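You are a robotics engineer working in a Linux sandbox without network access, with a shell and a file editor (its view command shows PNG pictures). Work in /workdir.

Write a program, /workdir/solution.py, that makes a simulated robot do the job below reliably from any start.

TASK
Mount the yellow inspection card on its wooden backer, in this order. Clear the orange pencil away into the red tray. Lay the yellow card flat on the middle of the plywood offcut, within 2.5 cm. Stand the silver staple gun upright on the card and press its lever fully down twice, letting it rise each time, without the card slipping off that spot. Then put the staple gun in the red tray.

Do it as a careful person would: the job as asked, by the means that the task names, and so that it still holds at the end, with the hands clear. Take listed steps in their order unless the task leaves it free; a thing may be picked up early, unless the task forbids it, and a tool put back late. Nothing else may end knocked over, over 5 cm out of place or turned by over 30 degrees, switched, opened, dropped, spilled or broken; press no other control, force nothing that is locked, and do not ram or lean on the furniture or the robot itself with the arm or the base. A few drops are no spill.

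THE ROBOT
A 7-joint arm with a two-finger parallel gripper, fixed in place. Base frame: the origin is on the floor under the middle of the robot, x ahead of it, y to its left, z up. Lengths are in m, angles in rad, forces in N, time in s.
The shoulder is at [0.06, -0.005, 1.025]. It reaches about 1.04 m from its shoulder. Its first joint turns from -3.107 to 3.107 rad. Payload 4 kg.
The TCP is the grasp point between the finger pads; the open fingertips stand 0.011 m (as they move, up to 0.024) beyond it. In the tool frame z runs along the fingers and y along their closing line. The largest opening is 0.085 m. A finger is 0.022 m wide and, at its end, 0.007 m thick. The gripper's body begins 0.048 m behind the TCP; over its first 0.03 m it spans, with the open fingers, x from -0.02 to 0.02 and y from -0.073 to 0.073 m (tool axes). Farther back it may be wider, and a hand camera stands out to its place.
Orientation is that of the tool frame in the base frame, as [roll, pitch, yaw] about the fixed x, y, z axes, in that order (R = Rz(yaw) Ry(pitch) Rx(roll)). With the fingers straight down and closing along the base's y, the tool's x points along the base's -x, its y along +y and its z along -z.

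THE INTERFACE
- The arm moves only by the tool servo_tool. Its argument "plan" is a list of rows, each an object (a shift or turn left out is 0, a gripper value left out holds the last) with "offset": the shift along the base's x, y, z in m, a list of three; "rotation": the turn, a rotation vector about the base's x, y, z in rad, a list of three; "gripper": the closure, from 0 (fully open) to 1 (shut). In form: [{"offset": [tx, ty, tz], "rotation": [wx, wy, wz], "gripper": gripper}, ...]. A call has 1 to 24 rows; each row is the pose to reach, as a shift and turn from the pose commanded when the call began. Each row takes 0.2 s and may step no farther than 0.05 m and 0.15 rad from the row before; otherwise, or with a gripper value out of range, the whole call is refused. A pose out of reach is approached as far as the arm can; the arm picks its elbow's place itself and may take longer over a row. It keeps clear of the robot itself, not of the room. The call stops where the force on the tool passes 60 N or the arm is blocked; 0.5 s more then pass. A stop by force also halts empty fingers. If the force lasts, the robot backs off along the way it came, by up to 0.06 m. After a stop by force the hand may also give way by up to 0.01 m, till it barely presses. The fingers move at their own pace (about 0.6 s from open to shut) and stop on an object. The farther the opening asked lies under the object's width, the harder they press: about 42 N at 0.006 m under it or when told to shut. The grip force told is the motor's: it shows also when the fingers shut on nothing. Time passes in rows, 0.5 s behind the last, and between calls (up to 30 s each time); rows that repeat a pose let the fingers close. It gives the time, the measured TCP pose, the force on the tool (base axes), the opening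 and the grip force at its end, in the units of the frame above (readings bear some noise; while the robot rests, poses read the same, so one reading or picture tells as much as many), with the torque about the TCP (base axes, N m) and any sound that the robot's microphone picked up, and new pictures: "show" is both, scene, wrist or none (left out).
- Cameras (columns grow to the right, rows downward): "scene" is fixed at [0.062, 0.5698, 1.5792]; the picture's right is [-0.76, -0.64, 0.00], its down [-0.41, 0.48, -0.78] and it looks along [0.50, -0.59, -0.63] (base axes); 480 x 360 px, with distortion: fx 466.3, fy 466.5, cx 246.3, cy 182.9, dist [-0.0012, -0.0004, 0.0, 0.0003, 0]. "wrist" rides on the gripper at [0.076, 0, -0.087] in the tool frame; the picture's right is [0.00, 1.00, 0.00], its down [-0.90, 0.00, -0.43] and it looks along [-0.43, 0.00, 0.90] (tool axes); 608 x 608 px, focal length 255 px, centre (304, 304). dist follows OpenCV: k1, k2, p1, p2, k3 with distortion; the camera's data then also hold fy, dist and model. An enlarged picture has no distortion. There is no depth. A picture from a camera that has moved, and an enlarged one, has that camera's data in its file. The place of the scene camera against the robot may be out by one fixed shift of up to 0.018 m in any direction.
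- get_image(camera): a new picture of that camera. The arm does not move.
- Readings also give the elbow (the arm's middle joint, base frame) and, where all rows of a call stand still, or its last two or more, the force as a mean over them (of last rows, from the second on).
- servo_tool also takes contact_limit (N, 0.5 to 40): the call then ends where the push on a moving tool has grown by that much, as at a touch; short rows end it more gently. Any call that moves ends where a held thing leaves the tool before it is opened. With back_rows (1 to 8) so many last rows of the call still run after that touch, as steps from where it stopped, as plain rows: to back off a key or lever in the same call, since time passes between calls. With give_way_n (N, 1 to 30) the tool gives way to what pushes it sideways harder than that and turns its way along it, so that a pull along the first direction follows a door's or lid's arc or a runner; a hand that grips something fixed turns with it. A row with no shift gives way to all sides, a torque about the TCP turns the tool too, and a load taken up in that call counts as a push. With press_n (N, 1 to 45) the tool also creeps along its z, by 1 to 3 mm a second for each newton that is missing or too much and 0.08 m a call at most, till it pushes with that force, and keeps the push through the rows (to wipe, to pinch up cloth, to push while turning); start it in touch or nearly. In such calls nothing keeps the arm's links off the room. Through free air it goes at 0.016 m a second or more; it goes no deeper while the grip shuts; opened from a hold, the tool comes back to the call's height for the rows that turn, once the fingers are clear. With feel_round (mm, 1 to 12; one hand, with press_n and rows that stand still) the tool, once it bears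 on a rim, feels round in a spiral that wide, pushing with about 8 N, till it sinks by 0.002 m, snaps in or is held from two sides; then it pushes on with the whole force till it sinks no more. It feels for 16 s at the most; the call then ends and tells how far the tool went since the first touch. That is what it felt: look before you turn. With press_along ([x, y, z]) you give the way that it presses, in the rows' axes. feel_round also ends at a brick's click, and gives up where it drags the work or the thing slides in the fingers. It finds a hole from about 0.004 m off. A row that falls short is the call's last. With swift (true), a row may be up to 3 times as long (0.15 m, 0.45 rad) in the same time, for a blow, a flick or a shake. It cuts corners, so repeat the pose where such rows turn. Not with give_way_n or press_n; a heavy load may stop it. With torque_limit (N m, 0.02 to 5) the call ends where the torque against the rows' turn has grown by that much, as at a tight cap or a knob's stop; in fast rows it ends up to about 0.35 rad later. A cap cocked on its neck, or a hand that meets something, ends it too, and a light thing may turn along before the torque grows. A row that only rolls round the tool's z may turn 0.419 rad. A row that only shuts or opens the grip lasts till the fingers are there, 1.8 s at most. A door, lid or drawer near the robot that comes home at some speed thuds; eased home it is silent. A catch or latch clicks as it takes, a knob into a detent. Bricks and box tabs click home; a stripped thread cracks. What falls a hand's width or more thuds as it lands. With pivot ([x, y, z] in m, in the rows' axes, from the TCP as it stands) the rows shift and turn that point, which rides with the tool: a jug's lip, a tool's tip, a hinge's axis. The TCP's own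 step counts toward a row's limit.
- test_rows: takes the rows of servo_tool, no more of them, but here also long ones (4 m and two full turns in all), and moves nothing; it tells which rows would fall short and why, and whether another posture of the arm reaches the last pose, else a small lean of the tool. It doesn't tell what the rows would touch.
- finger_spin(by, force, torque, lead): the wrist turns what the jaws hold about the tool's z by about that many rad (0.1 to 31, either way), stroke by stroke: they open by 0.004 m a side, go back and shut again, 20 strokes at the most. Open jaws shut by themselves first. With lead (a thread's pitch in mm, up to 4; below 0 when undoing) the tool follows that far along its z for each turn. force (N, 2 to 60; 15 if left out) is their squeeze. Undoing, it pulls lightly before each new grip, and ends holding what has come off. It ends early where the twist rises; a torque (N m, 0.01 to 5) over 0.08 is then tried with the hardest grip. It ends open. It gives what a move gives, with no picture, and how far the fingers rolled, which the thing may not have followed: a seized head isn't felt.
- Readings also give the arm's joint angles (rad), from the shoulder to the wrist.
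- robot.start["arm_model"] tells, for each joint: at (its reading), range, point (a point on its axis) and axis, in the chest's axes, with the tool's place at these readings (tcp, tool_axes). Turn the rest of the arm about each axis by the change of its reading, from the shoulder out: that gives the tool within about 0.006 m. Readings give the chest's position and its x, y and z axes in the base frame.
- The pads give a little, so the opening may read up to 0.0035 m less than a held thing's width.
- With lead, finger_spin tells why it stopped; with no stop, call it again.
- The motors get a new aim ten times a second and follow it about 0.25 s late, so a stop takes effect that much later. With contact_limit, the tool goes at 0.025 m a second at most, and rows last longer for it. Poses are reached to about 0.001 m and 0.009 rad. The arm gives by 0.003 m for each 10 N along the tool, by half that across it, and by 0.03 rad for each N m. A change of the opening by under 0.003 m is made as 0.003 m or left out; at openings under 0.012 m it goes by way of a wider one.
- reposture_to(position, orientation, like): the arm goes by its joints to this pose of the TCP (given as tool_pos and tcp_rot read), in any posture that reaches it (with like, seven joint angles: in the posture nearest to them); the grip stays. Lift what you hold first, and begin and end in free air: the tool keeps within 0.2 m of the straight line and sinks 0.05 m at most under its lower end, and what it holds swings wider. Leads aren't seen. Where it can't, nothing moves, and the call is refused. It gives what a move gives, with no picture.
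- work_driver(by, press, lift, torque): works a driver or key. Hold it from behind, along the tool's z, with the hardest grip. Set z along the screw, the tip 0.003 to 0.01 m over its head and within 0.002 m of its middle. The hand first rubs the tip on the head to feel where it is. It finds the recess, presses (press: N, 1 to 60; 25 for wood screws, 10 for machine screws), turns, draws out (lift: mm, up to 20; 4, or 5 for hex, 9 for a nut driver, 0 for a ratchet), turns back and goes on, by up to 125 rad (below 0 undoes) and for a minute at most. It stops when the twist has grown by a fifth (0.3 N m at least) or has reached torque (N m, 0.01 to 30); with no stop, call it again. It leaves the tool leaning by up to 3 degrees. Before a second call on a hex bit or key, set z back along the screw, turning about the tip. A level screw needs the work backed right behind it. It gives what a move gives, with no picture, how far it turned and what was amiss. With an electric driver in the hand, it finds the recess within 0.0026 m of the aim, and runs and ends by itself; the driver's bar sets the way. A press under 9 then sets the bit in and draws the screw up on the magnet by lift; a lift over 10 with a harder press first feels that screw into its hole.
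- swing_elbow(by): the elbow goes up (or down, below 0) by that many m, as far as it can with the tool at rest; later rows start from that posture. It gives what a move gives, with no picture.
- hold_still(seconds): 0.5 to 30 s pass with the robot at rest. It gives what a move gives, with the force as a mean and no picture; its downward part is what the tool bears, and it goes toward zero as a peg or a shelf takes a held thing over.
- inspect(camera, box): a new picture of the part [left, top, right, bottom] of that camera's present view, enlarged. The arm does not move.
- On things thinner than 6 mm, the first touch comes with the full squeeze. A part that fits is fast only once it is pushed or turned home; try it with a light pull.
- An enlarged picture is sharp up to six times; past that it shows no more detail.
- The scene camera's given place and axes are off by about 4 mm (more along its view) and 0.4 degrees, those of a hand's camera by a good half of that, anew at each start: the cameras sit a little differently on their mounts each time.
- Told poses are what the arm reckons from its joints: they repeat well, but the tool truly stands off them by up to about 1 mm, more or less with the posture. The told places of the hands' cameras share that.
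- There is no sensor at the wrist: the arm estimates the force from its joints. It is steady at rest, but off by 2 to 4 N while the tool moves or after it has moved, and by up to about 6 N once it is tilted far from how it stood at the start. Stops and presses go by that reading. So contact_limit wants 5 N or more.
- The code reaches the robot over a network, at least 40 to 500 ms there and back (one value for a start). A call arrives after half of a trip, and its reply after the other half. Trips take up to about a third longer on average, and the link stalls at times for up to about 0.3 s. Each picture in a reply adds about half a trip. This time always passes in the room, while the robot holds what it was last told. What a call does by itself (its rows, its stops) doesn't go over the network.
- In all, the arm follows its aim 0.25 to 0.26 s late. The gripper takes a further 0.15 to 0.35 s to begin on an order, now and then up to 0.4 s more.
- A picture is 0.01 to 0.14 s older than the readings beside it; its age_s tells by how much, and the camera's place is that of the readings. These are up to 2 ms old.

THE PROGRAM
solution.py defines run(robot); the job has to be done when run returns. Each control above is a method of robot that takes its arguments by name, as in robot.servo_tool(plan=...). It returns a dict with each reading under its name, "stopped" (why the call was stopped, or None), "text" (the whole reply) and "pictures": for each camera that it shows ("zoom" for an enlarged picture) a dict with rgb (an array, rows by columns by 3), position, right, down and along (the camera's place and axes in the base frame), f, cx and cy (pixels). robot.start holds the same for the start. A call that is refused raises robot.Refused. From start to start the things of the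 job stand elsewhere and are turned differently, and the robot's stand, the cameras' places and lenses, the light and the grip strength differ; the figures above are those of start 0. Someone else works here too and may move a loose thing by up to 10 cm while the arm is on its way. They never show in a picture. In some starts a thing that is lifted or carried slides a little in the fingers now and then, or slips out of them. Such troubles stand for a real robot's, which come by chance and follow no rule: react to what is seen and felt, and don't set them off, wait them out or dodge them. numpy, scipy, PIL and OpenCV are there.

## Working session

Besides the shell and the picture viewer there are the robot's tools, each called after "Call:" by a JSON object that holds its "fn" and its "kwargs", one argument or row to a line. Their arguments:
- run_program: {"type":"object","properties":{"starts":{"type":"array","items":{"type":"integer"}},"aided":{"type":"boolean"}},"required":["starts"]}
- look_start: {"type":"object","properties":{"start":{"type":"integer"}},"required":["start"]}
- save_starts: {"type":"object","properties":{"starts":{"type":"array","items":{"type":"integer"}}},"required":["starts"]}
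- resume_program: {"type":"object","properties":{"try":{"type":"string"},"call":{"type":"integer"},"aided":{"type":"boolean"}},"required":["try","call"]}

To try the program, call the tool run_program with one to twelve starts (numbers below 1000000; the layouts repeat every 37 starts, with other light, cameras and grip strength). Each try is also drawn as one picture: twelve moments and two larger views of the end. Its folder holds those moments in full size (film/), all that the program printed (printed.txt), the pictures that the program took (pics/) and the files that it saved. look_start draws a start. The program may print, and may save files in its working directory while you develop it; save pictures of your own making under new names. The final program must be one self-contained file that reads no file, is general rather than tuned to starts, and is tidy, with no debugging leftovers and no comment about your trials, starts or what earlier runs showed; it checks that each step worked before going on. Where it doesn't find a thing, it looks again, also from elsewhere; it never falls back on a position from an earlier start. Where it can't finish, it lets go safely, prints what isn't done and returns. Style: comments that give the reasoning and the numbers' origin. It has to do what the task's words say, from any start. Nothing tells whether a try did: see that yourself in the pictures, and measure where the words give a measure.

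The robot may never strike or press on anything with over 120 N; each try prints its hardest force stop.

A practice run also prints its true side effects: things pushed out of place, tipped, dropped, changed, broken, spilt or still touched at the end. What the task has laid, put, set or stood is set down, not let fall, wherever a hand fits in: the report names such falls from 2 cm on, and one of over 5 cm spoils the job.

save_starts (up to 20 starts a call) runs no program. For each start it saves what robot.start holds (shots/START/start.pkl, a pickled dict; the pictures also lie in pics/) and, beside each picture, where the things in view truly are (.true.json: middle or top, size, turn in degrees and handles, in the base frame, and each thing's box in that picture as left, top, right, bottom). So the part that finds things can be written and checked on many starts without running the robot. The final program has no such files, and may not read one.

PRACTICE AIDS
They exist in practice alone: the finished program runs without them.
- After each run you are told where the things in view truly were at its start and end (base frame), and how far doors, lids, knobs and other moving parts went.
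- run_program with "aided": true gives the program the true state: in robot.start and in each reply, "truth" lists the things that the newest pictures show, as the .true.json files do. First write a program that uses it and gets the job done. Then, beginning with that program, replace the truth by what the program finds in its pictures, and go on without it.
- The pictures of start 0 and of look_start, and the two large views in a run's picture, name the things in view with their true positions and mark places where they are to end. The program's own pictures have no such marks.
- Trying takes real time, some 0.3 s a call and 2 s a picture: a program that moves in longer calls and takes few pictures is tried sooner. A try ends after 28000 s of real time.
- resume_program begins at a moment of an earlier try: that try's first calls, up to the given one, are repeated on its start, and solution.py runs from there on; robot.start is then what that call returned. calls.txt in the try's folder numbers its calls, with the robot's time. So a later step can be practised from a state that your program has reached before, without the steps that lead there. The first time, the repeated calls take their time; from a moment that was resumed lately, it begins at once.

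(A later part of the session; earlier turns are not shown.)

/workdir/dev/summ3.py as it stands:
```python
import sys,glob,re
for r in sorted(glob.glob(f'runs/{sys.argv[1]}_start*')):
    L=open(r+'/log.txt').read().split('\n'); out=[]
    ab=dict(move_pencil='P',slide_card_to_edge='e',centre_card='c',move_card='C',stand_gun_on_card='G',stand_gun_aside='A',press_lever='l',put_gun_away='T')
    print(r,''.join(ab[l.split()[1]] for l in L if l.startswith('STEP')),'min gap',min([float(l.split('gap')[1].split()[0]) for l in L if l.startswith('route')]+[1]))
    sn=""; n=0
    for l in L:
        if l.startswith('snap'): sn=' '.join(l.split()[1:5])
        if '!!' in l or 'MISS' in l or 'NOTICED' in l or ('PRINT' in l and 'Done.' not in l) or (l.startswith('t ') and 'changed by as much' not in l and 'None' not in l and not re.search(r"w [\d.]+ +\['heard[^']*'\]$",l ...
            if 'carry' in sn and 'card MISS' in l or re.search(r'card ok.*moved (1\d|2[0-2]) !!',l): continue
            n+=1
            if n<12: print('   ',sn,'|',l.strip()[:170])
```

Call:
{"fn": "run_program", "kwargs": {
  "starts": [445,447,449,452,453,458,459,460,465,473,478,480]
}}

```text
start 445: the program ran to its end; ended at 535 s after 249 calls; force stops 0; side effects: none; picture: runs/029_start445/film.png
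truly, at the start (base frame, m): carpenter pencil middle [0.469, 0.08, 0.902], turned 180.0 degrees; punch list tray top [0.797, -0.071, 0.884], turned 96.0 degrees; inspection placard middle [0.336, -0.408, 0.881], turned -90.0 degrees; plywood offcut middle [0.481, 0.08, 0.889], turned 158.0 degrees; staple gun middle [0.363, -0.104, 0.93], turned -33.0 degrees; staple gun lever middle [0.355, -0.099, 1.003], turned to -0.0 degrees (shut 0.0, open 17.0); impact driver direction switch middle [0.549, -0.244, 1.126], turned to 0.0 degrees (shut 0.0, open 50.0); impact driver middle [0.57, -0.248, 1.028], turned -10.0 degrees; impact driver chuck middle [0.634, -0.259, 1.088], turned to -0.0 degrees (shut 0.0, open 360.0); impact driver trigger middle [0.616, -0.256, 1.029], slid to -0.0 (shut 0.0, open 0.008); cordless drill chuck middle [0.571, -0.322, 1.088], turned to 0.0 degrees (shut 0.0, open 360.0); cordless drill middle [0.488, -0.352, 1.028], turned 20.0 degrees; cordless drill trigger middle [0.531, -0.337, 1.029], slid to -0.0 (shut 0.0, open 0.008); battery pack middle [0.583, -0.25, 0.909], turned -10.0 degrees; battery pack release button middle [0.556, -0.328, 0.921], turned to -0.0 degrees (shut 0.0, open 14.0); battery pack middle [0.499, -0.348, 0.909], turned 20.0 degrees
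truly, at the end (base frame, m): carpenter pencil middle [0.769, -0.088, 0.888], turned -85.0 degrees; punch list tray top [0.797, -0.071, 0.884], turned 96.0 degrees; inspection placard middle [0.486, 0.088, 0.899], turned -23.0 degrees; plywood offcut middle [0.483, 0.08, 0.889], turned 157.0 degrees; staple gun middle [0.821, -0.054, 0.934], turned 98.0 degrees; staple gun lever middle [0.822, -0.064, 1.007], turned to -0.0 degrees (shut 0.0, open 17.0); impact driver middle [0.57, -0.248, 1.028], turned -10.0 degrees; impact driver chuck middle [0.634, -0.259, 1.088], turned to -0.0 degrees (shut 0.0, open 360.0); battery pack middle [0.583, -0.25, 0.909], turned -10.0 degrees; cordless drill chuck middle [0.571, -0.322, 1.088], turned to 0.0 degrees (shut 0.0, open 360.0); cordless drill middle [0.488, -0.352, 1.028], turned 20.0 degrees; cordless drill direction switch middle [0.467, -0.36, 1.126], turned to -0.0 degrees (shut 0.0, open 50.0); end cabinet top drawer middle [0.475, -0.14, 0.714], slid to 0.0 (shut 0.0, open 0.4)
truly, parts that move: staple gun lever turns from 0 (shut) to 17 (open) degrees: -0 at the start, -0 to 17 on the way, -0 at the end; impact driver direction switch turns from 0 (shut) to 50 (open) degrees: 0 at the start, 0 to 0 on the way, 0 at the end; impact driver chuck turns from 0 (shut) to 360 (open) degrees: -0 at the start, -0 to -0 on the way, -0 at the end; impact driver trigger slides from 0 (shut) to 8 (open) mm: -0 at the start, -0 to -0 on the way, -0 at the end; cordless drill chuck turns from 0 (shut) to 360 (open) degrees: 0 at the start, 0 to 0 on the way, 0 at the end; cordless drill trigger slides from 0 (shut) to 8 (open) mm: -0 at the start, -0 to -0 on the way, -0 at the end; battery pack release button turns from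 0 (shut) to 14 (open) degrees: -0 at the start, -0 to -0 on the way, -0 at the end; cordless drill direction switch turns from 0 (shut) to 50 (open) degrees: -0 at the start, -0 to -0 on the way, -0 at the end
Setback: the jaws shut to 0 mm, which is not the card. Looking again.
Done.

start 447: the program ran to its end; ended at 435 s after 204 calls; force stops 0; side effects: none; picture: runs/029_start447/film.png
truly, at the start (base frame, m): carpenter pencil middle [0.42, -0.031, 0.902], turned -90.0 degrees; punch list tray top [0.504, 0.24, 0.884], turned 7.0 degrees; inspection placard middle [0.659, -0.142, 0.881], turned 0.0 degrees; plywood offcut middle [0.42, -0.019, 0.889], turned -112.0 degrees; staple gun middle [0.628, 0.005, 0.93], turned 66.0 degrees; staple gun lever middle [0.624, -0.004, 1.003], turned to -0.0 degrees (shut 0.0, open 17.0)
truly, at the end (base frame, m): carpenter pencil middle [0.513, 0.272, 0.888], turned 6.0 degrees; punch list tray top [0.504, 0.24, 0.884], turned 7.0 degrees; inspection placard middle [0.425, -0.02, 0.899], turned 46.0 degrees; plywood offcut middle [0.422, -0.019, 0.889], turned -112.0 degrees; staple gun middle [0.507, 0.22, 0.934], turned 6.0 degrees; staple gun lever middle [0.497, 0.219, 1.007], turned to -0.0 degrees (shut 0.0, open 17.0); punch list tray middle [0.504, 0.24, 0.91], turned 7.0 degrees; impact driver middle [0.748, 0.07, 1.028], turned 80.0 degrees; battery pack middle [0.75, 0.083, 0.909], turned 80.0 degrees
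truly, parts that move: staple gun lever turns from 0 (shut) to 17 (open) degrees: -0 at the start, -0 to 17 on the way, -0 at the end; impact driver direction switch turns from 0 (shut) to 50 (open) degrees: 0 at the start, 0 to 0 on the way, 0 at the end; impact driver chuck turns from 0 (shut) to 360 (open) degrees: -0 at the start, -0 to -0 on the way, -0 at the end; impact driver trigger slides from 0 (shut) to 8 (open) mm: -0 at the start, -0 to -0 on the way, -0 at the end; cordless drill chuck turns from 0 (shut) to 360 (open) degrees: 0 at the start, 0 to 0 on the way, 0 at the end; battery pack release button turns from 0 (shut) to 14 (open) degrees: -0 at the start, -0 to -0 on the way, -0 at the end; cordless drill direction switch turns from 0 (shut) to 50 (open) degrees: -0 at the start, -0 to -0 on the way, -0 at the end; cordless drill trigger slides from 0 (shut) to 8 (open) mm: -0 at the start, -0 to -0 on the way, -0 at the end
Done.

start 449: the program ran to its end; ended at 455 s after 210 calls; force stops 0; side effects: none; picture: runs/029_start449/film.png
truly, at the start (base frame, m): carpenter pencil middle [0.42, -0.031, 0.902], turned -90.0 degrees; punch list tray top [0.479, 0.289, 0.884], turned 7.0 degrees; inspection placard middle [0.651, -0.15, 0.881], turned 0.0 degrees; plywood offcut middle [0.42, -0.019, 0.889], turned -112.0 degrees; staple gun middle [0.64, 0.065, 0.93], turned 83.0 degrees; staple gun lever middle [0.639, 0.055, 1.003], turned to -0.0 degrees (shut 0.0, open 17.0); impact driver direction switch middle [0.744, 0.049, 1.126], turned to 0.0 degrees (shut 0.0, open 50.0); punch list tray middle [0.479, 0.289, 0.91], turned 7.0 degrees; impact driver middle [0.748, 0.07, 1.028], turned 80.0 degrees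; impact driver chuck middle [0.759, 0.134, 1.088], turned to -0.0 degrees (shut 0.0, open 360.0); impact driver trigger middle [0.756, 0.116, 1.029], slid to -0.0 (shut 0.0, open 0.008)
truly, at the end (base frame, m): carpenter pencil middle [0.489, 0.318, 0.888], turned 7.0 degrees; punch list tray top [0.479, 0.289, 0.884], turned 7.0 degrees; inspection placard middle [0.422, -0.019, 0.899], turned 46.0 degrees; plywood offcut middle [0.423, -0.019, 0.889], turned -112.0 degrees; staple gun middle [0.484, 0.27, 0.934], turned -173.0 degrees; staple gun lever middle [0.494, 0.271, 1.007], turned to -0.0 degrees (shut 0.0, open 17.0); impact driver direction switch middle [0.744, 0.049, 1.126], turned to 0.0 degrees (shut 0.0, open 50.0); impact driver middle [0.748, 0.07, 1.028], turned 80.0 degrees; impact driver trigger middle [0.756, 0.116, 1.029], slid to -0.0 (shut 0.0, open 0.008); impact driver chuck middle [0.759, 0.134, 1.088], turned to -0.0 degrees (shut 0.0, open 360.0); punch list tray middle [0.479, 0.289, 0.91], turned 7.0 degrees; battery pack middle [0.75, 0.083, 0.909], turned 80.0 degrees
truly, parts that move: staple gun lever turns from 0 (shut) to 17 (open) degrees: -0 at the start, -0 to 17 on the way, -0 at the end; impact driver direction switch turns from 0 (shut) to 50 (open) degrees: 0 at the start, 0 to 0 on the way, 0 at the end; impact driver chuck turns from 0 (shut) to 360 (open) degrees: -0 at the start, -0 to -0 on the way, -0 at the end; impact driver trigger slides from 0 (shut) to 8 (open) mm: -0 at the start, -0 to -0 on the way, -0 at the end; cordless drill chuck turns from 0 (shut) to 360 (open) degrees: 0 at the start, 0 to 0 on the way, 0 at the end; cordless drill direction switch turns from 0 (shut) to 50 (open) degrees: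 -0 at the start, -0 to -0 on the way, -0 at the end; battery pack release button turns from 0 (shut) to 14 (open) degrees: -0 at the start, -0 to -0 on the way, -0 at the end; cordless drill trigger slides from 0 (shut) to 8 (open) mm: -0 at the start, -0 to -0 on the way, -0 at the end
Done.

start 452: the program ran to its end; ended at 383 s after 192 calls; force stops 0; side effects: none; picture: runs/029_start452/film.png
truly, at the start (base frame, m): carpenter pencil middle [0.42, -0.031, 0.902], turned -90.0 degrees; punch list tray top [0.466, 0.281, 0.884], turned -7.0 degrees; inspection placard middle [0.643, -0.164, 0.881], turned 0.0 degrees; plywood offcut middle [0.42, -0.019, 0.889], turned -112.0 degrees; staple gun middle [0.633, 0.037, 0.93], turned 92.0 degrees; staple gun lever middle [0.633, 0.027, 1.003], turned to -0.0 degrees (shut 0.0, open 17.0); punch list tray middle [0.466, 0.281, 0.91], turned -7.0 degrees; impact driver chuck middle [0.759, 0.134, 1.088], turned to -0.0 degrees (shut 0.0, open 360.0); impact driver direction switch middle [0.744, 0.049, 1.126], turned to 0.0 degrees (shut 0.0, open 50.0); impact driver trigger middle [0.756, 0.116, 1.029], slid to -0.0 (shut 0.0, open 0.008); impact driver middle [0.748, 0.07, 1.028], turned 80.0 degrees; cordless drill chuck middle [0.822, 0.071, 1.088], turned to 0.0 degrees (shut 0.0, open 360.0); battery pack release button middle [0.76, 0.142, 0.921], turned to -0.0 degrees (shut 0.0, open 14.0); battery pack middle [0.75, 0.083, 0.909], turned 80.0 degrees
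truly, at the end (base frame, m): inspection placard middle [0.427, -0.017, 0.899], turned 54.0 degrees; plywood offcut middle [0.422, -0.019, 0.889], turned -112.0 degrees; staple gun middle [0.463, 0.26, 0.934], turned 173.0 degrees; impact driver direction switch middle [0.744, 0.049, 1.126], turned to 0.0 degrees (shut 0.0, open 50.0); impact driver middle [0.748, 0.07, 1.028], turned 80.0 degrees; punch list tray middle [0.466, 0.281, 0.91], turned -7.0 degrees; impact driver trigger middle [0.756, 0.116, 1.029], slid to -0.0 (shut 0.0, open 0.008); impact driver chuck middle [0.759, 0.134, 1.088], turned to -0.0 degrees (shut 0.0, open 360.0); battery pack middle [0.75, 0.083, 0.909], turned 80.0 degrees
truly, parts that move: staple gun lever turns from 0 (shut) to 17 (open) degrees: -0 at the start, -0 to 17 on the way, -0 at the end; impact driver chuck turns from 0 (shut) to 360 (open) degrees: -0 at the start, -0 to -0 on the way, -0 at the end; impact driver direction switch turns from 0 (shut) to 50 (open) degrees: 0 at the start, 0 to 0 on the way, 0 at the end; impact driver trigger slides from 0 (shut) to 8 (open) mm: -0 at the start, -0 to -0 on the way, -0 at the end; cordless drill chuck turns from 0 (shut) to 360 (open) degrees: 0 at the start, 0 to 0 on the way, 0 at the end; battery pack release button turns from 0 (shut) to 14 (open) degrees: -0 at the start, -0 to -0 on the way, -0 at the end; cordless drill direction switch turns from 0 (shut) to 50 (open) degrees: -0 at the start, -0 to -0 on the way, -0 at the end; cordless drill trigger slides from 0 (shut) to 8 (open) mm: -0 at the start, -0 to -0 on the way, -0 at the end
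Done.

start 453: the program ran to its end; ended at 419 s after 208 calls; force stops 0; side effects: none; picture: runs/029_start453/film.png
truly, at the start (base frame, m): carpenter pencil middle [0.42, 0.019, 0.902], turned -90.0 degrees; punch list tray top [0.59, 0.3, 0.884], turned 0.0 degrees; inspection placard middle [0.891, -0.112, 0.881], turned 0.0 degrees; plywood offcut middle [0.42, 0.031, 0.889], turned -112.0 degrees; staple gun middle [0.599, 0.117, 0.93], turned -44.0 degrees; staple gun lever middle [0.592, 0.124, 1.003], turned to -0.0 degrees (shut 0.0, open 17.0); impact driver direction switch middle [0.744, 0.099, 1.126], turned to 0.0 degrees (shut 0.0, open 50.0); impact driver middle [0.748, 0.12, 1.028], turned 80.0 degrees; impact driver chuck middle [0.759, 0.184, 1.088], turned to -0.0 degrees (shut 0.0, open 360.0); impact driver trigger middle [0.756, 0.166, 1.029], slid to -0.0 (shut 0.0, open 0.008)
truly, at the end (base frame, m): carpenter pencil middle [0.578, 0.327, 0.888], turned 180.0 degrees; punch list tray top [0.59, 0.3, 0.884], turned 0.0 degrees; inspection placard middle [0.423, 0.031, 0.899], turned 61.0 degrees; plywood offcut middle [0.422, 0.031, 0.889], turned -113.0 degrees; staple gun middle [0.591, 0.271, 0.934], turned 180.0 degrees; staple gun lever middle [0.601, 0.271, 1.007], turned to -0.0 degrees (shut 0.0, open 17.0); impact driver direction switch middle [0.744, 0.099, 1.126], turned to 0.0 degrees (shut 0.0, open 50.0); impact driver middle [0.748, 0.12, 1.028], turned 80.0 degrees; punch list tray middle [0.59, 0.3, 0.91], turned 0.0 degrees; impact driver chuck middle [0.759, 0.184, 1.088], turned to -0.0 degrees (shut 0.0, open 360.0)
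truly, parts that move: staple gun lever turns from 0 (shut) to 17 (open) degrees: -0 at the start, -0 to 17 on the way, -0 at the end; impact driver direction switch turns from 0 (shut) to 50 (open) degrees: 0 at the start, 0 to 0 on the way, 0 at the end; impact driver chuck turns from 0 (shut) to 360 (open) degrees: -0 at the start, -0 to -0 on the way, -0 at the end; impact driver trigger slides from 0 (shut) to 8 (open) mm: -0 at the start, -0 to -0 on the way, -0 at the end; cordless drill direction switch turns from 0 (shut) to 50 (open) degrees: -0 at the start, -0 to -0 on the way, -0 at the end; cordless drill chuck turns from 0 (shut) to 360 (open) degrees: 0 at the start, 0 to 0 on the way, 0 at the end; cordless drill trigger slides from 0 (shut) to 8 (open) mm: -0 at the start, -0 to -0 on the way, -0 at the end; battery pack release button turns from 0 (shut) to 14 (open) degrees: -0 at the start, -0 to -0 on the way, -0 at the end
Done.

start 458: the program ran to its end; ended at 444 s after 201 calls; force stops 0; side effects: none; picture: runs/029_start458/film.png
truly, at the start (base frame, m): carpenter pencil middle [0.42, 0.019, 0.902], turned -90.0 degrees; punch list tray top [0.721, 0.343, 0.884], turned -174.0 degrees; inspection placard middle [0.619, -0.102, 0.881], turned 0.0 degrees; plywood offcut middle [0.42, 0.031, 0.889], turned -112.0 degrees; staple gun middle [0.585, 0.06, 0.93], turned 74.0 degrees; staple gun lever middle [0.582, 0.05, 1.003], turned to -0.0 degrees (shut 0.0, open 17.0); impact driver direction switch middle [0.744, 0.099, 1.126], turned to 0.0 degrees (shut 0.0, open 50.0); impact driver chuck middle [0.759, 0.184, 1.088], turned to -0.0 degrees (shut 0.0, open 360.0); impact driver middle [0.748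, 0.12, 1.028], turned 80.0 degrees
truly, at the end (base frame, m): inspection placard middle [0.428, 0.036, 0.899], turned 54.0 degrees; plywood offcut middle [0.422, 0.032, 0.889], turned -112.0 degrees; staple gun middle [0.703, 0.351, 0.934], turned -173.0 degrees; staple gun lever middle [0.713, 0.353, 1.007], turned to -0.0 degrees (shut 0.0, open 17.0); impact driver direction switch middle [0.744, 0.099, 1.126], turned to 0.0 degrees (shut 0.0, open 50.0); impact driver middle [0.748, 0.12, 1.028], turned 80.0 degrees; impact driver chuck middle [0.759, 0.184, 1.088], turned to -0.0 degrees (shut 0.0, open 360.0); battery pack middle [0.75, 0.133, 0.909], turned 80.0 degrees; cordless drill chuck middle [0.822, 0.121, 1.088], turned to 0.0 degrees (shut 0.0, open 360.0)
truly, parts that move: staple gun lever turns from 0 (shut) to 17 (open) degrees: -0 at the start, -0 to 17 on the way, -0 at the end; impact driver direction switch turns from 0 (shut) to 50 (open) degrees: 0 at the start, 0 to 0 on the way, 0 at the end; impact driver chuck turns from 0 (shut) to 360 (open) degrees: -0 at the start, -0 to -0 on the way, -0 at the end; impact driver trigger slides from 0 (shut) to 8 (open) mm: -0 at the start, -0 to -0 on the way, -0 at the end; cordless drill direction switch turns from 0 (shut) to 50 (open) degrees: -0 at the start, -0 to -0 on the way, -0 at the end; cordless drill chuck turns from 0 (shut) to 360 (open) degrees: 0 at the start, 0 to 0 on the way, 0 at the end; cordless drill trigger slides from 0 (shut) to 8 (open) mm: -0 at the start, -0 to -0 on the way, -0 at the end; battery pack release button turns from 0 (shut) to 14 (open) degrees: -0 at the start, -0 to -0 on the way, -0 at the end
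Done.

start 459: the program ran to its end; ended at 515 s after 253 calls; force stops 0; side effects: none; picture: runs/029_start459/film.png
truly, at the start (base frame, m): carpenter pencil middle [0.42, -0.031, 0.902], turned -90.0 degrees; punch list tray top [0.612, 0.284, 0.884], turned 175.0 degrees; inspection placard middle [0.658, -0.152, 0.881], turned 0.0 degrees; plywood offcut middle [0.42, -0.019, 0.889], turned -112.0 degrees; staple gun middle [0.603, -0.002, 0.93], turned 63.0 degrees; staple gun lever middle [0.598, -0.011, 1.003], turned to -0.0 degrees (shut 0.0, open 17.0)
truly, at the end (base frame, m): carpenter pencil middle [0.598, 0.255, 0.888], turned 174.0 degrees; punch list tray top [0.612, 0.284, 0.884], turned 175.0 degrees; inspection placard middle [0.421, -0.017, 0.899], turned 46.0 degrees; plywood offcut middle [0.422, -0.019, 0.889], turned -112.0 degrees; staple gun middle [0.625, 0.293, 0.934], turned -5.0 degrees; staple gun lever middle [0.615, 0.294, 1.007], turned to -0.0 degrees (shut 0.0, open 17.0); impact driver direction switch middle [0.744, 0.049, 1.126], turned to 0.0 degrees (shut 0.0, open 50.0); impact driver middle [0.748, 0.07, 1.028], turned 80.0 degrees; impact driver trigger middle [0.756, 0.116, 1.029], slid to -0.0 (shut 0.0, open 0.008); impact driver chuck middle [0.759, 0.134, 1.088], turned to -0.0 degrees (shut 0.0, open 360.0); battery pack middle [0.75, 0.083, 0.909], turned 80.0 degrees
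truly, parts that move: staple gun lever turns from 0 (shut) to 17 (open) degrees: -0 at the start, -0 to 17 on the way, -0 at the end; impact driver direction switch turns from 0 (shut) to 50 (open) degrees: 0 at the start, 0 to 0 on the way, 0 at the end; impact driver chuck turns from 0 (shut) to 360 (open) degrees: -0 at the start, -0 to -0 on the way, -0 at the end; impact driver trigger slides from 0 (shut) to 8 (open) mm: -0 at the start, -0 to -0 on the way, -0 at the end; cordless drill chuck turns from 0 (shut) to 360 (open) degrees: 0 at the start, 0 to 0 on the way, 0 at the end; cordless drill direction switch turns from 0 (shut) to 50 (open) degrees: -0 at the start, -0 to -0 on the way, -0 at the end; battery pack release button turns from 0 (shut) to 14 (open) degrees: -0 at the start, -0 to -0 on the way, -0 at the end; cordless drill trigger slides from 0 (shut) to 8 (open) mm: -0 at the start, -0 to -0 on the way, -0 at the end
Done.

start 460: the program ran to its end; ended at 399 s after 193 calls; force stops 0; side effects: none; picture: runs/029_start460/film.png
truly, at the start (base frame, m): carpenter pencil middle [0.42, -0.031, 0.902], turned -90.0 degrees; punch list tray top [0.59, 0.25, 0.884], turned 0.0 degrees; inspection placard middle [0.678, -0.147, 0.881], turned 0.0 degrees; plywood offcut middle [0.42, -0.019, 0.889], turned -112.0 degrees; staple gun middle [0.625, 0.055, 0.93], turned 119.0 degrees; staple gun lever middle [0.63, 0.046, 1.003], turned to -0.0 degrees (shut 0.0, open 17.0)
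truly, at the end (base frame, m): carpenter pencil middle [0.576, 0.281, 0.888], turned 180.0 degrees; punch list tray top [0.59, 0.25, 0.884], turned 0.0 degrees; inspection placard middle [0.428, -0.014, 0.899], turned 46.0 degrees; plywood offcut middle [0.422, -0.019, 0.889], turned -112.0 degrees; staple gun middle [0.591, 0.229, 0.934], turned 180.0 degrees; staple gun lever middle [0.601, 0.229, 1.007], turned to -0.0 degrees (shut 0.0, open 17.0); impact driver direction switch middle [0.744, 0.049, 1.126], turned to 0.0 degrees (shut 0.0, open 50.0); impact driver middle [0.748, 0.07, 1.028], turned 80.0 degrees; impact driver chuck middle [0.759, 0.134, 1.088], turned to -0.0 degrees (shut 0.0, open 360.0); punch list tray middle [0.59, 0.25, 0.91], turned 0.0 degrees; battery pack middle [0.75, 0.083, 0.909], turned 80.0 degrees
truly, parts that move: staple gun lever turns from 0 (shut) to 17 (open) degrees: -0 at the start, -0 to 17 on the way, -0 at the end; impact driver direction switch turns from 0 (shut) to 50 (open) degrees: 0 at the start, 0 to 0 on the way, 0 at the end; impact driver chuck turns from 0 (shut) to 360 (open) degrees: -0 at the start, -0 to -0 on the way, -0 at the end; cordless drill chuck turns from 0 (shut) to 360 (open) degrees: 0 at the start, 0 to 0 on the way, 0 at the end; impact driver trigger slides from 0 (shut) to 8 (open) mm: -0 at the start, -0 to -0 on the way, -0 at the end; cordless drill direction switch turns from 0 (shut) to 50 (open) degrees: -0 at the start, -0 to -0 on the way, -0 at the end; cordless drill trigger slides from 0 (shut) to 8 (open) mm: -0 at the start, -0 to -0 on the way, -0 at the end; battery pack release button turns from 0 (shut) to 14 (open) degrees: -0 at the start, -0 to -0 on the way, -0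 at the end
Done.

start 465: the program ran to its end; ended at 442 s after 216 calls; force stops 0; side effects: none; picture: runs/029_start465/film.png
truly, at the start (base frame, m): carpenter pencil middle [0.469, 0.08, 0.902], turned 180.0 degrees; punch list tray top [0.75, -0.09, 0.884], turned -90.0 degrees; inspection placard middle [0.361, -0.384, 0.881], turned -90.0 degrees; plywood offcut middle [0.481, 0.08, 0.889], turned 158.0 degrees; staple gun middle [0.53, -0.09, 0.93], turned 180.0 degrees; staple gun lever middle [0.54, -0.09, 1.003], turned to -0.0 degrees (shut 0.0, open 17.0)
truly, at the end (base frame, m): carpenter pencil middle [0.78, -0.078, 0.888], turned 90.0 degrees; inspection placard middle [0.481, 0.08, 0.899], turned -23.0 degrees; plywood offcut middle [0.482, 0.08, 0.889], turned 158.0 degrees; staple gun middle [0.729, -0.091, 0.934], turned 90.0 degrees; staple gun lever middle [0.729, -0.101, 1.007], turned to -0.0 degrees (shut 0.0, open 17.0); impact driver direction switch middle [0.549, -0.244, 1.126], turned to 0.0 degrees (shut 0.0, open 50.0); impact driver middle [0.57, -0.248, 1.028], turned -10.0 degrees; impact driver trigger middle [0.616, -0.256, 1.029], slid to -0.0 (shut 0.0, open 0.008); punch list tray middle [0.75, -0.09, 0.91], turned -90.0 degrees; impact driver chuck middle [0.634, -0.259, 1.088], turned to -0.0 degrees (shut 0.0, open 360.0)
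truly, parts that move: staple gun lever turns from 0 (shut) to 17 (open) degrees: -0 at the start, -0 to 17 on the way, -0 at the end; impact driver direction switch turns from 0 (shut) to 50 (open) degrees: 0 at the start, 0 to 0 on the way, 0 at the end; impact driver chuck turns from 0 (shut) to 360 (open) degrees: -0 at the start, -0 to -0 on the way, -0 at the end; cordless drill direction switch turns from 0 (shut) to 50 (open) degrees: -0 at the start, -0 to -0 on the way, -0 at the end; cordless drill chuck turns from 0 (shut) to 360 (open) degrees: 0 at the start, 0 to 0 on the way, 0 at the end; impact driver trigger slides from 0 (shut) to 8 (open) mm: -0 at the start, -0 to -0 on the way, -0 at the end; cordless drill trigger slides from 0 (shut) to 8 (open) mm: -0 at the start, -0 to -0 on the way, -0 at the end; battery pack release button turns from 0 (shut) to 14 (open) degrees: -0 at the start, -0 to -0 on the way, -0 at the end
Done.

start 473: the program ran to its end; ended at 431 s after 214 calls; force stops 0; side effects: none; picture: runs/029_start473/film.png
truly, at the start (base frame, m): carpenter pencil middle [0.42, -0.031, 0.902], turned -90.0 degrees; punch list tray top [0.712, 0.278, 0.884], turned -3.0 degrees; inspection placard middle [0.82, -0.162, 0.881], turned 0.0 degrees; plywood offcut middle [0.42, -0.019, 0.889], turned -112.0 degrees; staple gun middle [0.603, -0.073, 0.93], turned -95.0 degrees; staple gun lever middle [0.604, -0.063, 1.003], turned to -0.0 degrees (shut 0.0, open 17.0); impact driver chuck middle [0.759, 0.134, 1.088], turned to -0.0 degrees (shut 0.0, open 360.0); pipe wrench middle [0.495, 0.619, 1.095], turned -32.0 degrees; impact driver trigger middle [0.756, 0.116, 1.029], slid to -0.0 (shut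 0.0, open 0.008); impact driver middle [0.748, 0.07, 1.028], turned 80.0 degrees; punch list tray middle [0.712, 0.278, 0.91], turned -3.0 degrees
truly, at the end (base frame, m): carpenter pencil middle [0.736, 0.31, 0.888], turned -3.0 degrees; punch list tray top [0.712, 0.278, 0.884], turned -3.0 degrees; inspection placard middle [0.424, -0.019, 0.899], turned 54.0 degrees; plywood offcut middle [0.422, -0.019, 0.889], turned -113.0 degrees; staple gun middle [0.711, 0.259, 0.934], turned 177.0 degrees; staple gun lever middle [0.721, 0.258, 1.007], turned to -0.0 degrees (shut 0.0, open 17.0); impact driver middle [0.748, 0.07, 1.028], turned 80.0 degrees; impact driver chuck middle [0.759, 0.134, 1.088], turned to -0.0 degrees (shut 0.0, open 360.0); battery pack middle [0.75, 0.083, 0.909], turned 80.0 degrees
truly, parts that move: staple gun lever turns from 0 (shut) to 17 (open) degrees: -0 at the start, -0 to 17 on the way, -0 at the end; impact driver chuck turns from 0 (shut) to 360 (open) degrees: -0 at the start, -0 to -0 on the way, -0 at the end; impact driver trigger slides from 0 (shut) to 8 (open) mm: -0 at the start, -0 to -0 on the way, -0 at the end; impact driver direction switch turns from 0 (shut) to 50 (open) degrees: 0 at the start, 0 to 0 on the way, 0 at the end; cordless drill chuck turns from 0 (shut) to 360 (open) degrees: 0 at the start, 0 to 0 on the way, 0 at the end; cordless drill trigger slides from 0 (shut) to 8 (open) mm: -0 at the start, -0 to -0 on the way, -0 at the end; battery pack release button turns from 0 (shut) to 14 (open) degrees: -0 at the start, -0 to -0 on the way, -0 at the end; cordless drill direction switch turns from 0 (shut) to 50 (open) degrees: -0 at the start, -0 to -0 on the way, -0 at the end
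Done.

start 478: the program ran to its end; ended at 402 s after 204 calls; force stops 0; side effects: none; picture: runs/029_start478/film.png
truly, at the start (base frame, m): carpenter pencil middle [0.42, -0.031, 0.902], turned -90.0 degrees; punch list tray top [0.59, 0.25, 0.884], turned 0.0 degrees; inspection placard middle [0.773, -0.143, 0.881], turned 0.0 degrees; plywood offcut middle [0.42, -0.019, 0.889], turned -112.0 degrees; staple gun middle [0.641, -0.06, 0.93], turned 1.0 degrees; staple gun lever middle [0.631, -0.06, 1.003], turned to -0.0 degrees (shut 0.0, open 17.0); punch list tray middle [0.59, 0.25, 0.91], turned 0.0 degrees; impact driver direction switch middle [0.744, 0.049, 1.126], turned to 0.0 degrees (shut 0.0, open 50.0); impact driver chuck middle [0.759, 0.134, 1.088], turned to -0.0 degrees (shut 0.0, open 360.0); impact driver middle [0.748, 0.07, 1.028], turned 80.0 degrees; impact driver trigger middle [0.756, 0.116, 1.029], slid to -0.0 (shut 0.0, open 0.008)
truly, at the end (base frame, m): carpenter pencil middle [0.603, 0.279, 0.888], turned 0.0 degrees; inspection placard middle [0.432, -0.018, 0.899], turned 54.0 degrees; plywood offcut middle [0.422, -0.019, 0.889], turned -112.0 degrees; staple gun middle [0.59, 0.23, 0.934], turned 180.0 degrees; staple gun lever middle [0.6, 0.23, 1.007], turned to -0.0 degrees (shut 0.0, open 17.0); impact driver direction switch middle [0.744, 0.049, 1.126], turned to 0.0 degrees (shut 0.0, open 50.0); impact driver middle [0.748, 0.07, 1.028], turned 80.0 degrees; impact driver trigger middle [0.756, 0.116, 1.029], slid to -0.0 (shut 0.0, open 0.008); impact driver chuck middle [0.759, 0.134, 1.088], turned to -0.0 degrees (shut 0.0, open 360.0); punch list tray middle [0.59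, 0.25, 0.91], turned 0.0 degrees; battery pack middle [0.75, 0.083, 0.909], turned 80.0 degrees; cordless drill chuck middle [0.822, 0.071, 1.088], turned to 0.0 degrees (shut 0.0, open 360.0)
truly, parts that move: staple gun lever turns from 0 (shut) to 17 (open) degrees: -0 at the start, -0 to 17 on the way, -0 at the end; impact driver direction switch turns from 0 (shut) to 50 (open) degrees: 0 at the start, 0 to 0 on the way, 0 at the end; impact driver chuck turns from 0 (shut) to 360 (open) degrees: -0 at the start, -0 to -0 on the way, -0 at the end; impact driver trigger slides from 0 (shut) to 8 (open) mm: -0 at the start, -0 to -0 on the way, -0 at the end; cordless drill chuck turns from 0 (shut) to 360 (open) degrees: 0 at the start, 0 to 0 on the way, 0 at the end; cordless drill direction switch turns from 0 (shut) to 50 (open) degrees: -0 at the start, -0 to -0 on the way, -0 at the end; cordless drill trigger slides from 0 (shut) to 8 (open) mm: -0 at the start, -0 to -0 on the way, -0 at the end; battery pack release button turns from 0 (shut) to 14 (open) degrees: -0 at the start, -0 to -0 on the way, -0 at the end
Done.

start 480: the program ran to its end; ended at 482 s after 217 calls; force stops 0; side effects: none; picture: runs/029_start480/film.png
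truly, at the start (base frame, m): carpenter pencil middle [0.42, -0.081, 0.902], turned -90.0 degrees; punch list tray top [0.791, 0.217, 0.884], turned 175.0 degrees; inspection placard middle [0.635, -0.194, 0.881], turned 0.0 degrees; plywood offcut middle [0.42, -0.069, 0.889], turned -112.0 degrees; staple gun middle [0.617, -0.039, 0.93], turned -120.0 degrees; staple gun lever middle [0.622, -0.03, 1.003], turned to -0.0 degrees (shut 0.0, open 17.0); impact driver direction switch middle [0.744, -0.001, 1.126], turned to 0.0 degrees (shut 0.0, open 50.0); impact driver chuck middle [0.759, 0.084, 1.088], turned to -0.0 degrees (shut 0.0, open 360.0); impact driver middle [0.748, 0.02, 1.028], turned 80.0 degrees
truly, at the end (base frame, m): carpenter pencil middle [0.813, 0.25, 0.888], turned -5.0 degrees; punch list tray top [0.79, 0.217, 0.884], turned 175.0 degrees; inspection placard middle [0.422, -0.069, 0.899], turned 46.0 degrees; plywood offcut middle [0.422, -0.069, 0.889], turned -112.0 degrees; staple gun middle [0.778, 0.198, 0.934], turned 175.0 degrees; staple gun lever middle [0.788, 0.197, 1.007], turned to -0.0 degrees (shut 0.0, open 17.0); impact driver direction switch middle [0.744, -0.001, 1.126], turned to 0.0 degrees (shut 0.0, open 50.0); impact driver middle [0.748, 0.02, 1.028], turned 80.0 degrees; impact driver chuck middle [0.759, 0.084, 1.088], turned to -0.0 degrees (shut 0.0, open 360.0); battery pack middle [0.75, 0.033, 0.909], turned 80.0 degrees; battery pack release button middle [0.76, 0.092, 0.921], turned to -0.0 degrees (shut 0.0, open 14.0)
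truly, parts that move: staple gun lever turns from 0 (shut) to 17 (open) degrees: -0 at the start, -0 to 17 on the way, -0 at the end; impact driver direction switch turns from 0 (shut) to 50 (open) degrees: 0 at the start, 0 to 0 on the way, 0 at the end; impact driver chuck turns from 0 (shut) to 360 (open) degrees: -0 at the start, -0 to -0 on the way, -0 at the end; impact driver trigger slides from 0 (shut) to 8 (open) mm: -0 at the start, -0 to -0 on the way, -0 at the end; cordless drill chuck turns from 0 (shut) to 360 (open) degrees: 0 at the start, 0 to 0 on the way, 0 at the end; cordless drill direction switch turns from 0 (shut) to 50 (open) degrees: -0 at the start, -0 to -0 on the way, -0 at the end; cordless drill trigger slides from 0 (shut) to 8 (open) mm: -0 at the start, -0 to -0 on the way, -0 at the end; battery pack release button turns from 0 (shut) to 14 (open) degrees: -0 at the start, -0 to -0 on the way, -0 at the end
Done.
```

```bash
cd /workdir && python3 dev/summ3.py 029; cp -r src /tmp/src_029
```

```text
runs/029_start445 PeCeCGllT min gap -0.0027
    3 t 13.9 survey | t 34.3 [ 0.3416 -0.2306  1.2645] F [-0.2  1.6  1.4] w 0.0852  ['out of reach, approached as far as the arm can: row 1']
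    3 t 13.9 survey | t 37.8 [ 0.2906 -0.2263  1.1397] F [0.9 2.  1.9] w 0.0852  ['out of reach, approached as far as the arm can: row 1']
    17 t 182.2 locate | PRINT Setback: the jaws shut to 0 mm, which is not the card. Looking again.
    18 t 217.8 locate | card ok [ 0.3596 -0.3533  0.8804] 90 share 0.95 n 107 doubt 0.9 moved 68 !! edge 60
    25 t 340.1 locate | card ok [0.4837 0.0874 0.8972] 157 share 0.95 n 107 doubt 0.8 moved 32 !! edge 184
    38 t 520.7 locate | gun ok [ 0.8213 -0.0537  0.8832] 458 share 0.94 n 118 doubt 1.2 moved 17 !!
runs/029_start447 PeCcGllT min gap 0.019
runs/029_start449 PeCcGllT min gap 0.0132
runs/029_start452 PeCGllT min gap 0.0052
runs/029_start453 PeCcGllT min gap 0.0187
runs/029_start458 PeCGllT min gap 0.0011
    17 t 172.4 locate | t 187.7 [ 0.5848 -0.1995  0.9847] F [-1.5  0.4  3.3] w 0.0853  ['out of reach, approached as far as the arm can: row 1']
    30 t 406.1 put_gun_away/move_gun/carry | tray MISS [0.7311 0.3432 0.8807] 6 share 0.87 n 41 doubt 30.0
runs/029_start459 PeCcGllT min gap 0.0056
    16 t 157.6 locate | plywood MISS [ 0.4196 -0.0253  0.8987] 67 share 0.38 n 40 doubt 2.0
    23 t 196.9 locate | plywood MISS [ 0.4939 -0.0559  0.905 ] 67 share 0.34 n 34 doubt 2.1
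runs/029_start460 PeCGllT min gap 0.0172
runs/029_start465 PeCcGllT min gap 0.0169
    3 t 13.5 survey | t 25.1 [ 0.3151 -0.2422  1.1834] F [-0.6  0.1  1.3] w 0.0851  ['out of reach, approached as far as the arm can: row 1']
    3 t 13.5 survey | t 27.6 [ 0.288  -0.2216  1.1415] F [-0.4  0.1  1.7] w 0.0851  ['out of reach, approached as far as the arm can: row 1']
    18 t 226.8 locate | card ok [0.4846 0.0901 0.8975] 157 share 0.92 n 104 doubt 0.8 moved 37 !! edge 187
    34 t 431.4 locate | pencil MISS [0.8596 0.0557 0.8807] -171 share 0.16 n 21 doubt 7.8
runs/029_start473 PeCcGllT min gap -0.0036
runs/029_start478 PeCGllT min gap 0.0142
runs/029_start480 PeCcGllT min gap 0.0094
    10 t 88.8 _w/move_pencil/carry | tray MISS [0.7912 0.2173 0.8804] 175 share 0.84 n 31 doubt 30.0
```

```bash
cd /workdir && cat src/c_room.py
```

```text
# ------------------------------------------------------------------ keeping clear

class Room:
    """What is known of the workplace, and how near points come to it."""

    def __init__(self):
        self.top = None       # the height of the bench top
        self.edge = None      # a Place on its front edge, heading out over the floor
        self.end = None       # the free end of that edge, as a coordinate across it
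        self.things = {}      # name: Place
        self.clutter = None   # (corner, cell size, distances) for everything else

    def inside_edge(self, points):
        """How far points lie behind the bench's front edge."""
        return -self.edge.to_local(points)[..., 0]

    def inside(self, name, points):
        """How far points lie inside a thing's outline, seen from above."""
        offsets = abs(self.things[name].to_local(points)[..., :2])
        return (np.divide(SIZES[name][:2], 2) - offsets).min(-1)

    def over(self, name, points):
        """Whether all these points lie over a thing."""
        return name in self.things and bool((self.inside(name, points) > 0).all())

    def blocks(self, skip):
        """Obstacles as (Place, lower corner, upper corner) in the Place's axes.

        skip names what is left out: things, "bench" or "tray's inside".
        """
        blocks = []
        if self.edge is not None:
            def furniture(out_from, out_to, from_end, up_from, up_to):
                span = sorted([self.end - np.sign(self.end) * from_end, -np.sign(self.end) * 2.0])
                blocks.append((self.edge._replace(z=self.top), (out_from, span[0], up_from),
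                               (out_to, span[1], up_to)))
            # The bench's measured build, counted from its front edge, free end and top.
            # Wall and cupboard have 15 mm added, as the elbow strays from its planned place.
            if "bench" not in skip:
                furniture(-0.60, 0.000, 0.00, -0.9, 0.000)
            furniture(-0.10, 0.022, 0.00, -0.9, -0.033)   # drawer fronts
            furniture(-0.10, 0.058, 0.00, -0.9, -0.090)   # their handles
            furniture(-0.90, -0.560, 0.215, -0.9, 1.50)   # the wall behind it
            furniture(-0.60, -0.185, 0.375, 0.50, 1.50)   # the cupboard on that wall
        elif self.top is not None:
            blocks.append((Place(0, 0, self.top, 0), (0.2, -2, -0.9), (2, 2, 0)))
        for name, place in self.things.items():
            if name in skip:
                continue
            if name == "gun":
                blocks += [(place, (u0, -half, 0), (u1, half, h)) for u0, u1, half, h in GUN_BLOCKS]
            elif name == "tray" and "tray's inside" in skip:
                (a, b, h), (c, d, _) = np.multiply([TRAY, TRAY_FLOOR], [0.5, 0.5, 1])
                blocks += [(place, (-a, -b, 0), (-c, b, h)), (place, (c, -b, 0), (a, b, h)),
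                           (place, (-a, -b, 0), (a, -d, h)), (place, (-a, d, 0), (a, b, h))]
            else:
                a, b, h = SIZES[name]
                blocks.append((place, (-a / 2, -b / 2, 0), (a / 2, b / 2, h)))
        return blocks

    def gauge(self, skip=()):
        """A function that gives the distance from points to the nearest obstacle."""
        blocks = self.blocks(skip)
        middles = np.array([at.to_base(np.add(low, high) / 2) for at, low, high in blocks])
        halves = np.array([np.subtract(high, low) / 2 for _, low, high in blocks])
        cos, sin = np.array([heading(at.yaw)[:2] for at, _, _ in blocks]).T

        def distance(points):
            x, y, z = (points[..., i, None] - middles[:, i] for i in range(3))
            a = np.abs(x * cos + y * sin) - halves[:, 0]
            b = np.abs(y * cos - x * sin) - halves[:, 1]
            c = np.abs(z) - halves[:, 2]
            outside = np.sqrt(np.maximum(a, 0) ** 2 + np.maximum(b, 0) ** 2 + np.maximum(c, 0) ** 2)
            nearest = (outside + np.minimum(np.maximum(np.maximum(a, b), c), 0)).min(-1)
            if self.clutter is not None:
                corner, cell, field = self.clutter
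                cells = np.moveaxis((points - corner) / cell, -1, 0)
                clutter = ndimage.map_coordinates(field, cells, order=1, cval=1)
                nearest = np.minimum(nearest, clutter)
            return nearest
        return distance


Rating = namedtuple("Rating", "cost gap")
LEAST_GAP = -0.012    # the outlines of hand and clutter err on the large side by up to this much


class Planner:
    """Rates tool paths for clearance and reach, and searches for good ones.

    A cost of 1 weighs as much as a metre's detour. Costs only put the options in
    order; whether an option may be used at all hangs on its least gap.
    """

    COMFORT = 0.025   # a gap that swallows the errors of sight, arm and corner cutting

    def __init__(self, arm, room):
        self.arm, self.room = arm, room
        self.random = np.random.default_rng(0)
        self.bumps = []   # poses in which the hand met something that the Room does not have

    def rate_samples(self, p, R, balls, gauge):
        """The Rating of closely spaced poses; a path out of reach has a gap of -1."""
        arm = self.arm
        q, elbow, wrist = arm.postures(p, R)
        hand = p[:, None] + balls[:, :3] @ R.transpose(0, 2, 1)
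        links = elbow[:, None] + np.linspace(0, 0.8, 5)[:, None] * (wrist - elbow)[:, None]
        gaps = np.hstack([gauge(hand) - balls[:, 3], gauge(links) - 0.05]).min(1)
        # The robot's own column: 0.12 m round the shoulder's axis stays free.
        column = np.hypot(*np.moveaxis(hand[..., :2] - arm.shoulder[:2], -1, 0)) - balls[:, 3]
        gaps = np.minimum(gaps, column.min(1) - 0.12)
        q[:, 4:] = np.unwrap(q[:, 4:], axis=0)
        beyond = np.maximum(arm.low - q, q - arm.high).max()
        tight = np.maximum(1 - gaps / self.COMFORT, 0) ** 2
        cost = 2 * tight.max() + tight.mean() + 5 * max(beyond + 0.1, 0)
        for bump in self.bumps:    # shunned within a hand's radius and 0.45 rad (a trace of 2.8)
            alike = (R * bump.R).sum((1, 2)) > 2.8
            cost += 2 * np.any(alike & (np.linalg.norm(p - bump.p, axis=1) < 0.045))
        return Rating(cost + 10, -1.0) if beyond > 0 else Rating(cost, gaps.min())

    def rate(self, poses, balls, gauge):
        """The Rating of the straight moves through these poses."""
        legs = [(poses[0].p[None], poses[0].R[None])]
        legs += [between(a, b, 0.015, 0.15) for a, b in zip(poses, poses[1:])]
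        return self.rate_samples(*(np.concatenate(part) for part in zip(*legs)), balls, gauge)

    def effort(self, pose):
        """A small cost for the joint travel to a pose, to choose among equals."""
        return 0.05 * np.abs(self.arm.posture(pose) - self.arm.joints).max()

    def route(self, goal, opening, load=None, skip=()):
        """The poses of the best path found from here to goal; None if it is not free.

        The path has three free corners, each a position and the share of the turn
        done by then. They start from a few plain shapes and are then shaken at
        random, keeping what helps. load is the points of a held thing in the
        tool's axes: it is kept low and over the bench, in case it slips out.
        """
        start, room = self.arm.pose, self.room
        gauge = room.gauge(skip)
        balls = hand_balls(opening)
        if load is not None:
            balls = np.vstack([balls, np.c_[load, np.zeros(len(load))]])
        turned = self.turning(start, goal, keep_level=load is not None)
        # A free path keeps 3 mm off everything, unless one of its ends is tighter still.
        least = min(0.006, *(self.rate([end], balls, gauge).gap for end in (start, goal))) - 0.003

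        def samples(corners):
            """Positions and axes every 0.02 m or 0.135 rad after the start; the path's length."""
            knots = np.vstack([[*start.p, 0], corners, [*goal.p, 1]])
            steps = np.diff(knots, axis=0)
            lengths = np.linalg.norm(steps[:, :3], axis=1)
            counts = np.maximum(lengths / 0.02, np.abs(steps[:, 3]) * turned.angle / 0.135)
            marks = np.concatenate([i + np.linspace(0, 1, int(n) + 2)[1:]
                                    for i, n in enumerate(counts)])
            path = np.column_stack([np.interp(marks, range(len(knots)), k) for k in knots.T])
            return path[:, :3], turned(path[:, 3]), lengths.sum() + 0.1 * np.abs(steps[:, 3]).sum()

        def rated(corners):
            p, R, length = samples(corners)
            cost, gap = self.rate_samples(p, R, balls, gauge)
            if load is not None:
                held = p[:, None] + load @ R.transpose(0, 2, 1)
                cost += 4 * (held[..., 2].min(1) - room.top).mean()
                cost += 10 * np.maximum(0.03 - room.inside_edge(held.mean(1)), 0).mean()
            return Rating(cost + length, gap), corners

        def finished(rating, corners):
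            poses = [Pose(p, R) for p, R in zip(*samples(corners)[:2])]
            return poses if rating.gap > max(least, LEAST_GAP) else None

        shares = np.array([0.25, 0.5, 0.75])
        line = start.p + shares[:, None] * (goal.p - start.p)
        best = rated(np.c_[line, shares])
        if best[0].gap >= self.COMFORT and load is None:
            return finished(*best)
        shapes = [best]
        ends = np.array([start.p, (start.p + goal.p) / 2, goal.p])
        for rise in (0.0, 0.03, 0.07, 0.12, 0.18):
            for inward in (0.0, 0.1, 0.25):     # the air near the robot is the emptiest
                corners = ends + inward * (self.arm.shoulder - ends) * [[0.3], [1], [0.3]]
                corners[:, 2] = ends[:, 2].max() + rise
                shapes.append(rated(np.c_[corners, [0, 0.5, 1]]))
        shapes.sort(key=lambda shape: shape[0].cost)
        for rating, corners in shapes[:4]:
            for spread in np.geomspace(0.08, 0.01, 120):
                shake = self.random.normal(size=(3, 4)) * [1, 1, 0.6, 4] * spread
                trial = corners + shake * (self.random.random((3, 1)) < 0.6)
                trial[:, 3] = np.clip(trial[:, 3], 0, 1)
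                rating, corners = min((rating, corners), rated(trial), key=lambda r: r[0].cost)
            best = min(best, (rating, corners), key=lambda r: r[0].cost)
            if best[0].gap > 0.6 * self.COMFORT:
                break
        return finished(*best)

    def turning(self, start, goal, keep_level):
        """The tool's axes as a function of the share of the turn from start to goal.

        The last joint cannot pass its end, so the turn may have to go the long way
        round: about the vertical if something is held, else about the tool's z.
        """
        rotation = Rotation.from_matrix(goal.R @ start.R.T).as_rotvec()
        p, R = between(start, goal, 0.02, 0.1)
        wrist = np.unwrap(np.r_[self.arm.joints[6], self.arm.postures(p, R)[0][:, 6]])
        extra = 2 * np.pi * np.round(wrist[-1] / (2 * np.pi))
        if keep_level:
            rotation, extra = rotation - extra * UP, 0.0

        def turned(shares):
            t = np.asarray(shares)[:, None]
            return (Rotation.from_rotvec(t * rotation).as_matrix() @ start.R
                    @ Rotation.from_rotvec(t * extra * UP).as_matrix())
        turned.angle = np.linalg.norm(rotation + extra * start.R[:, 2])
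        return turned
```

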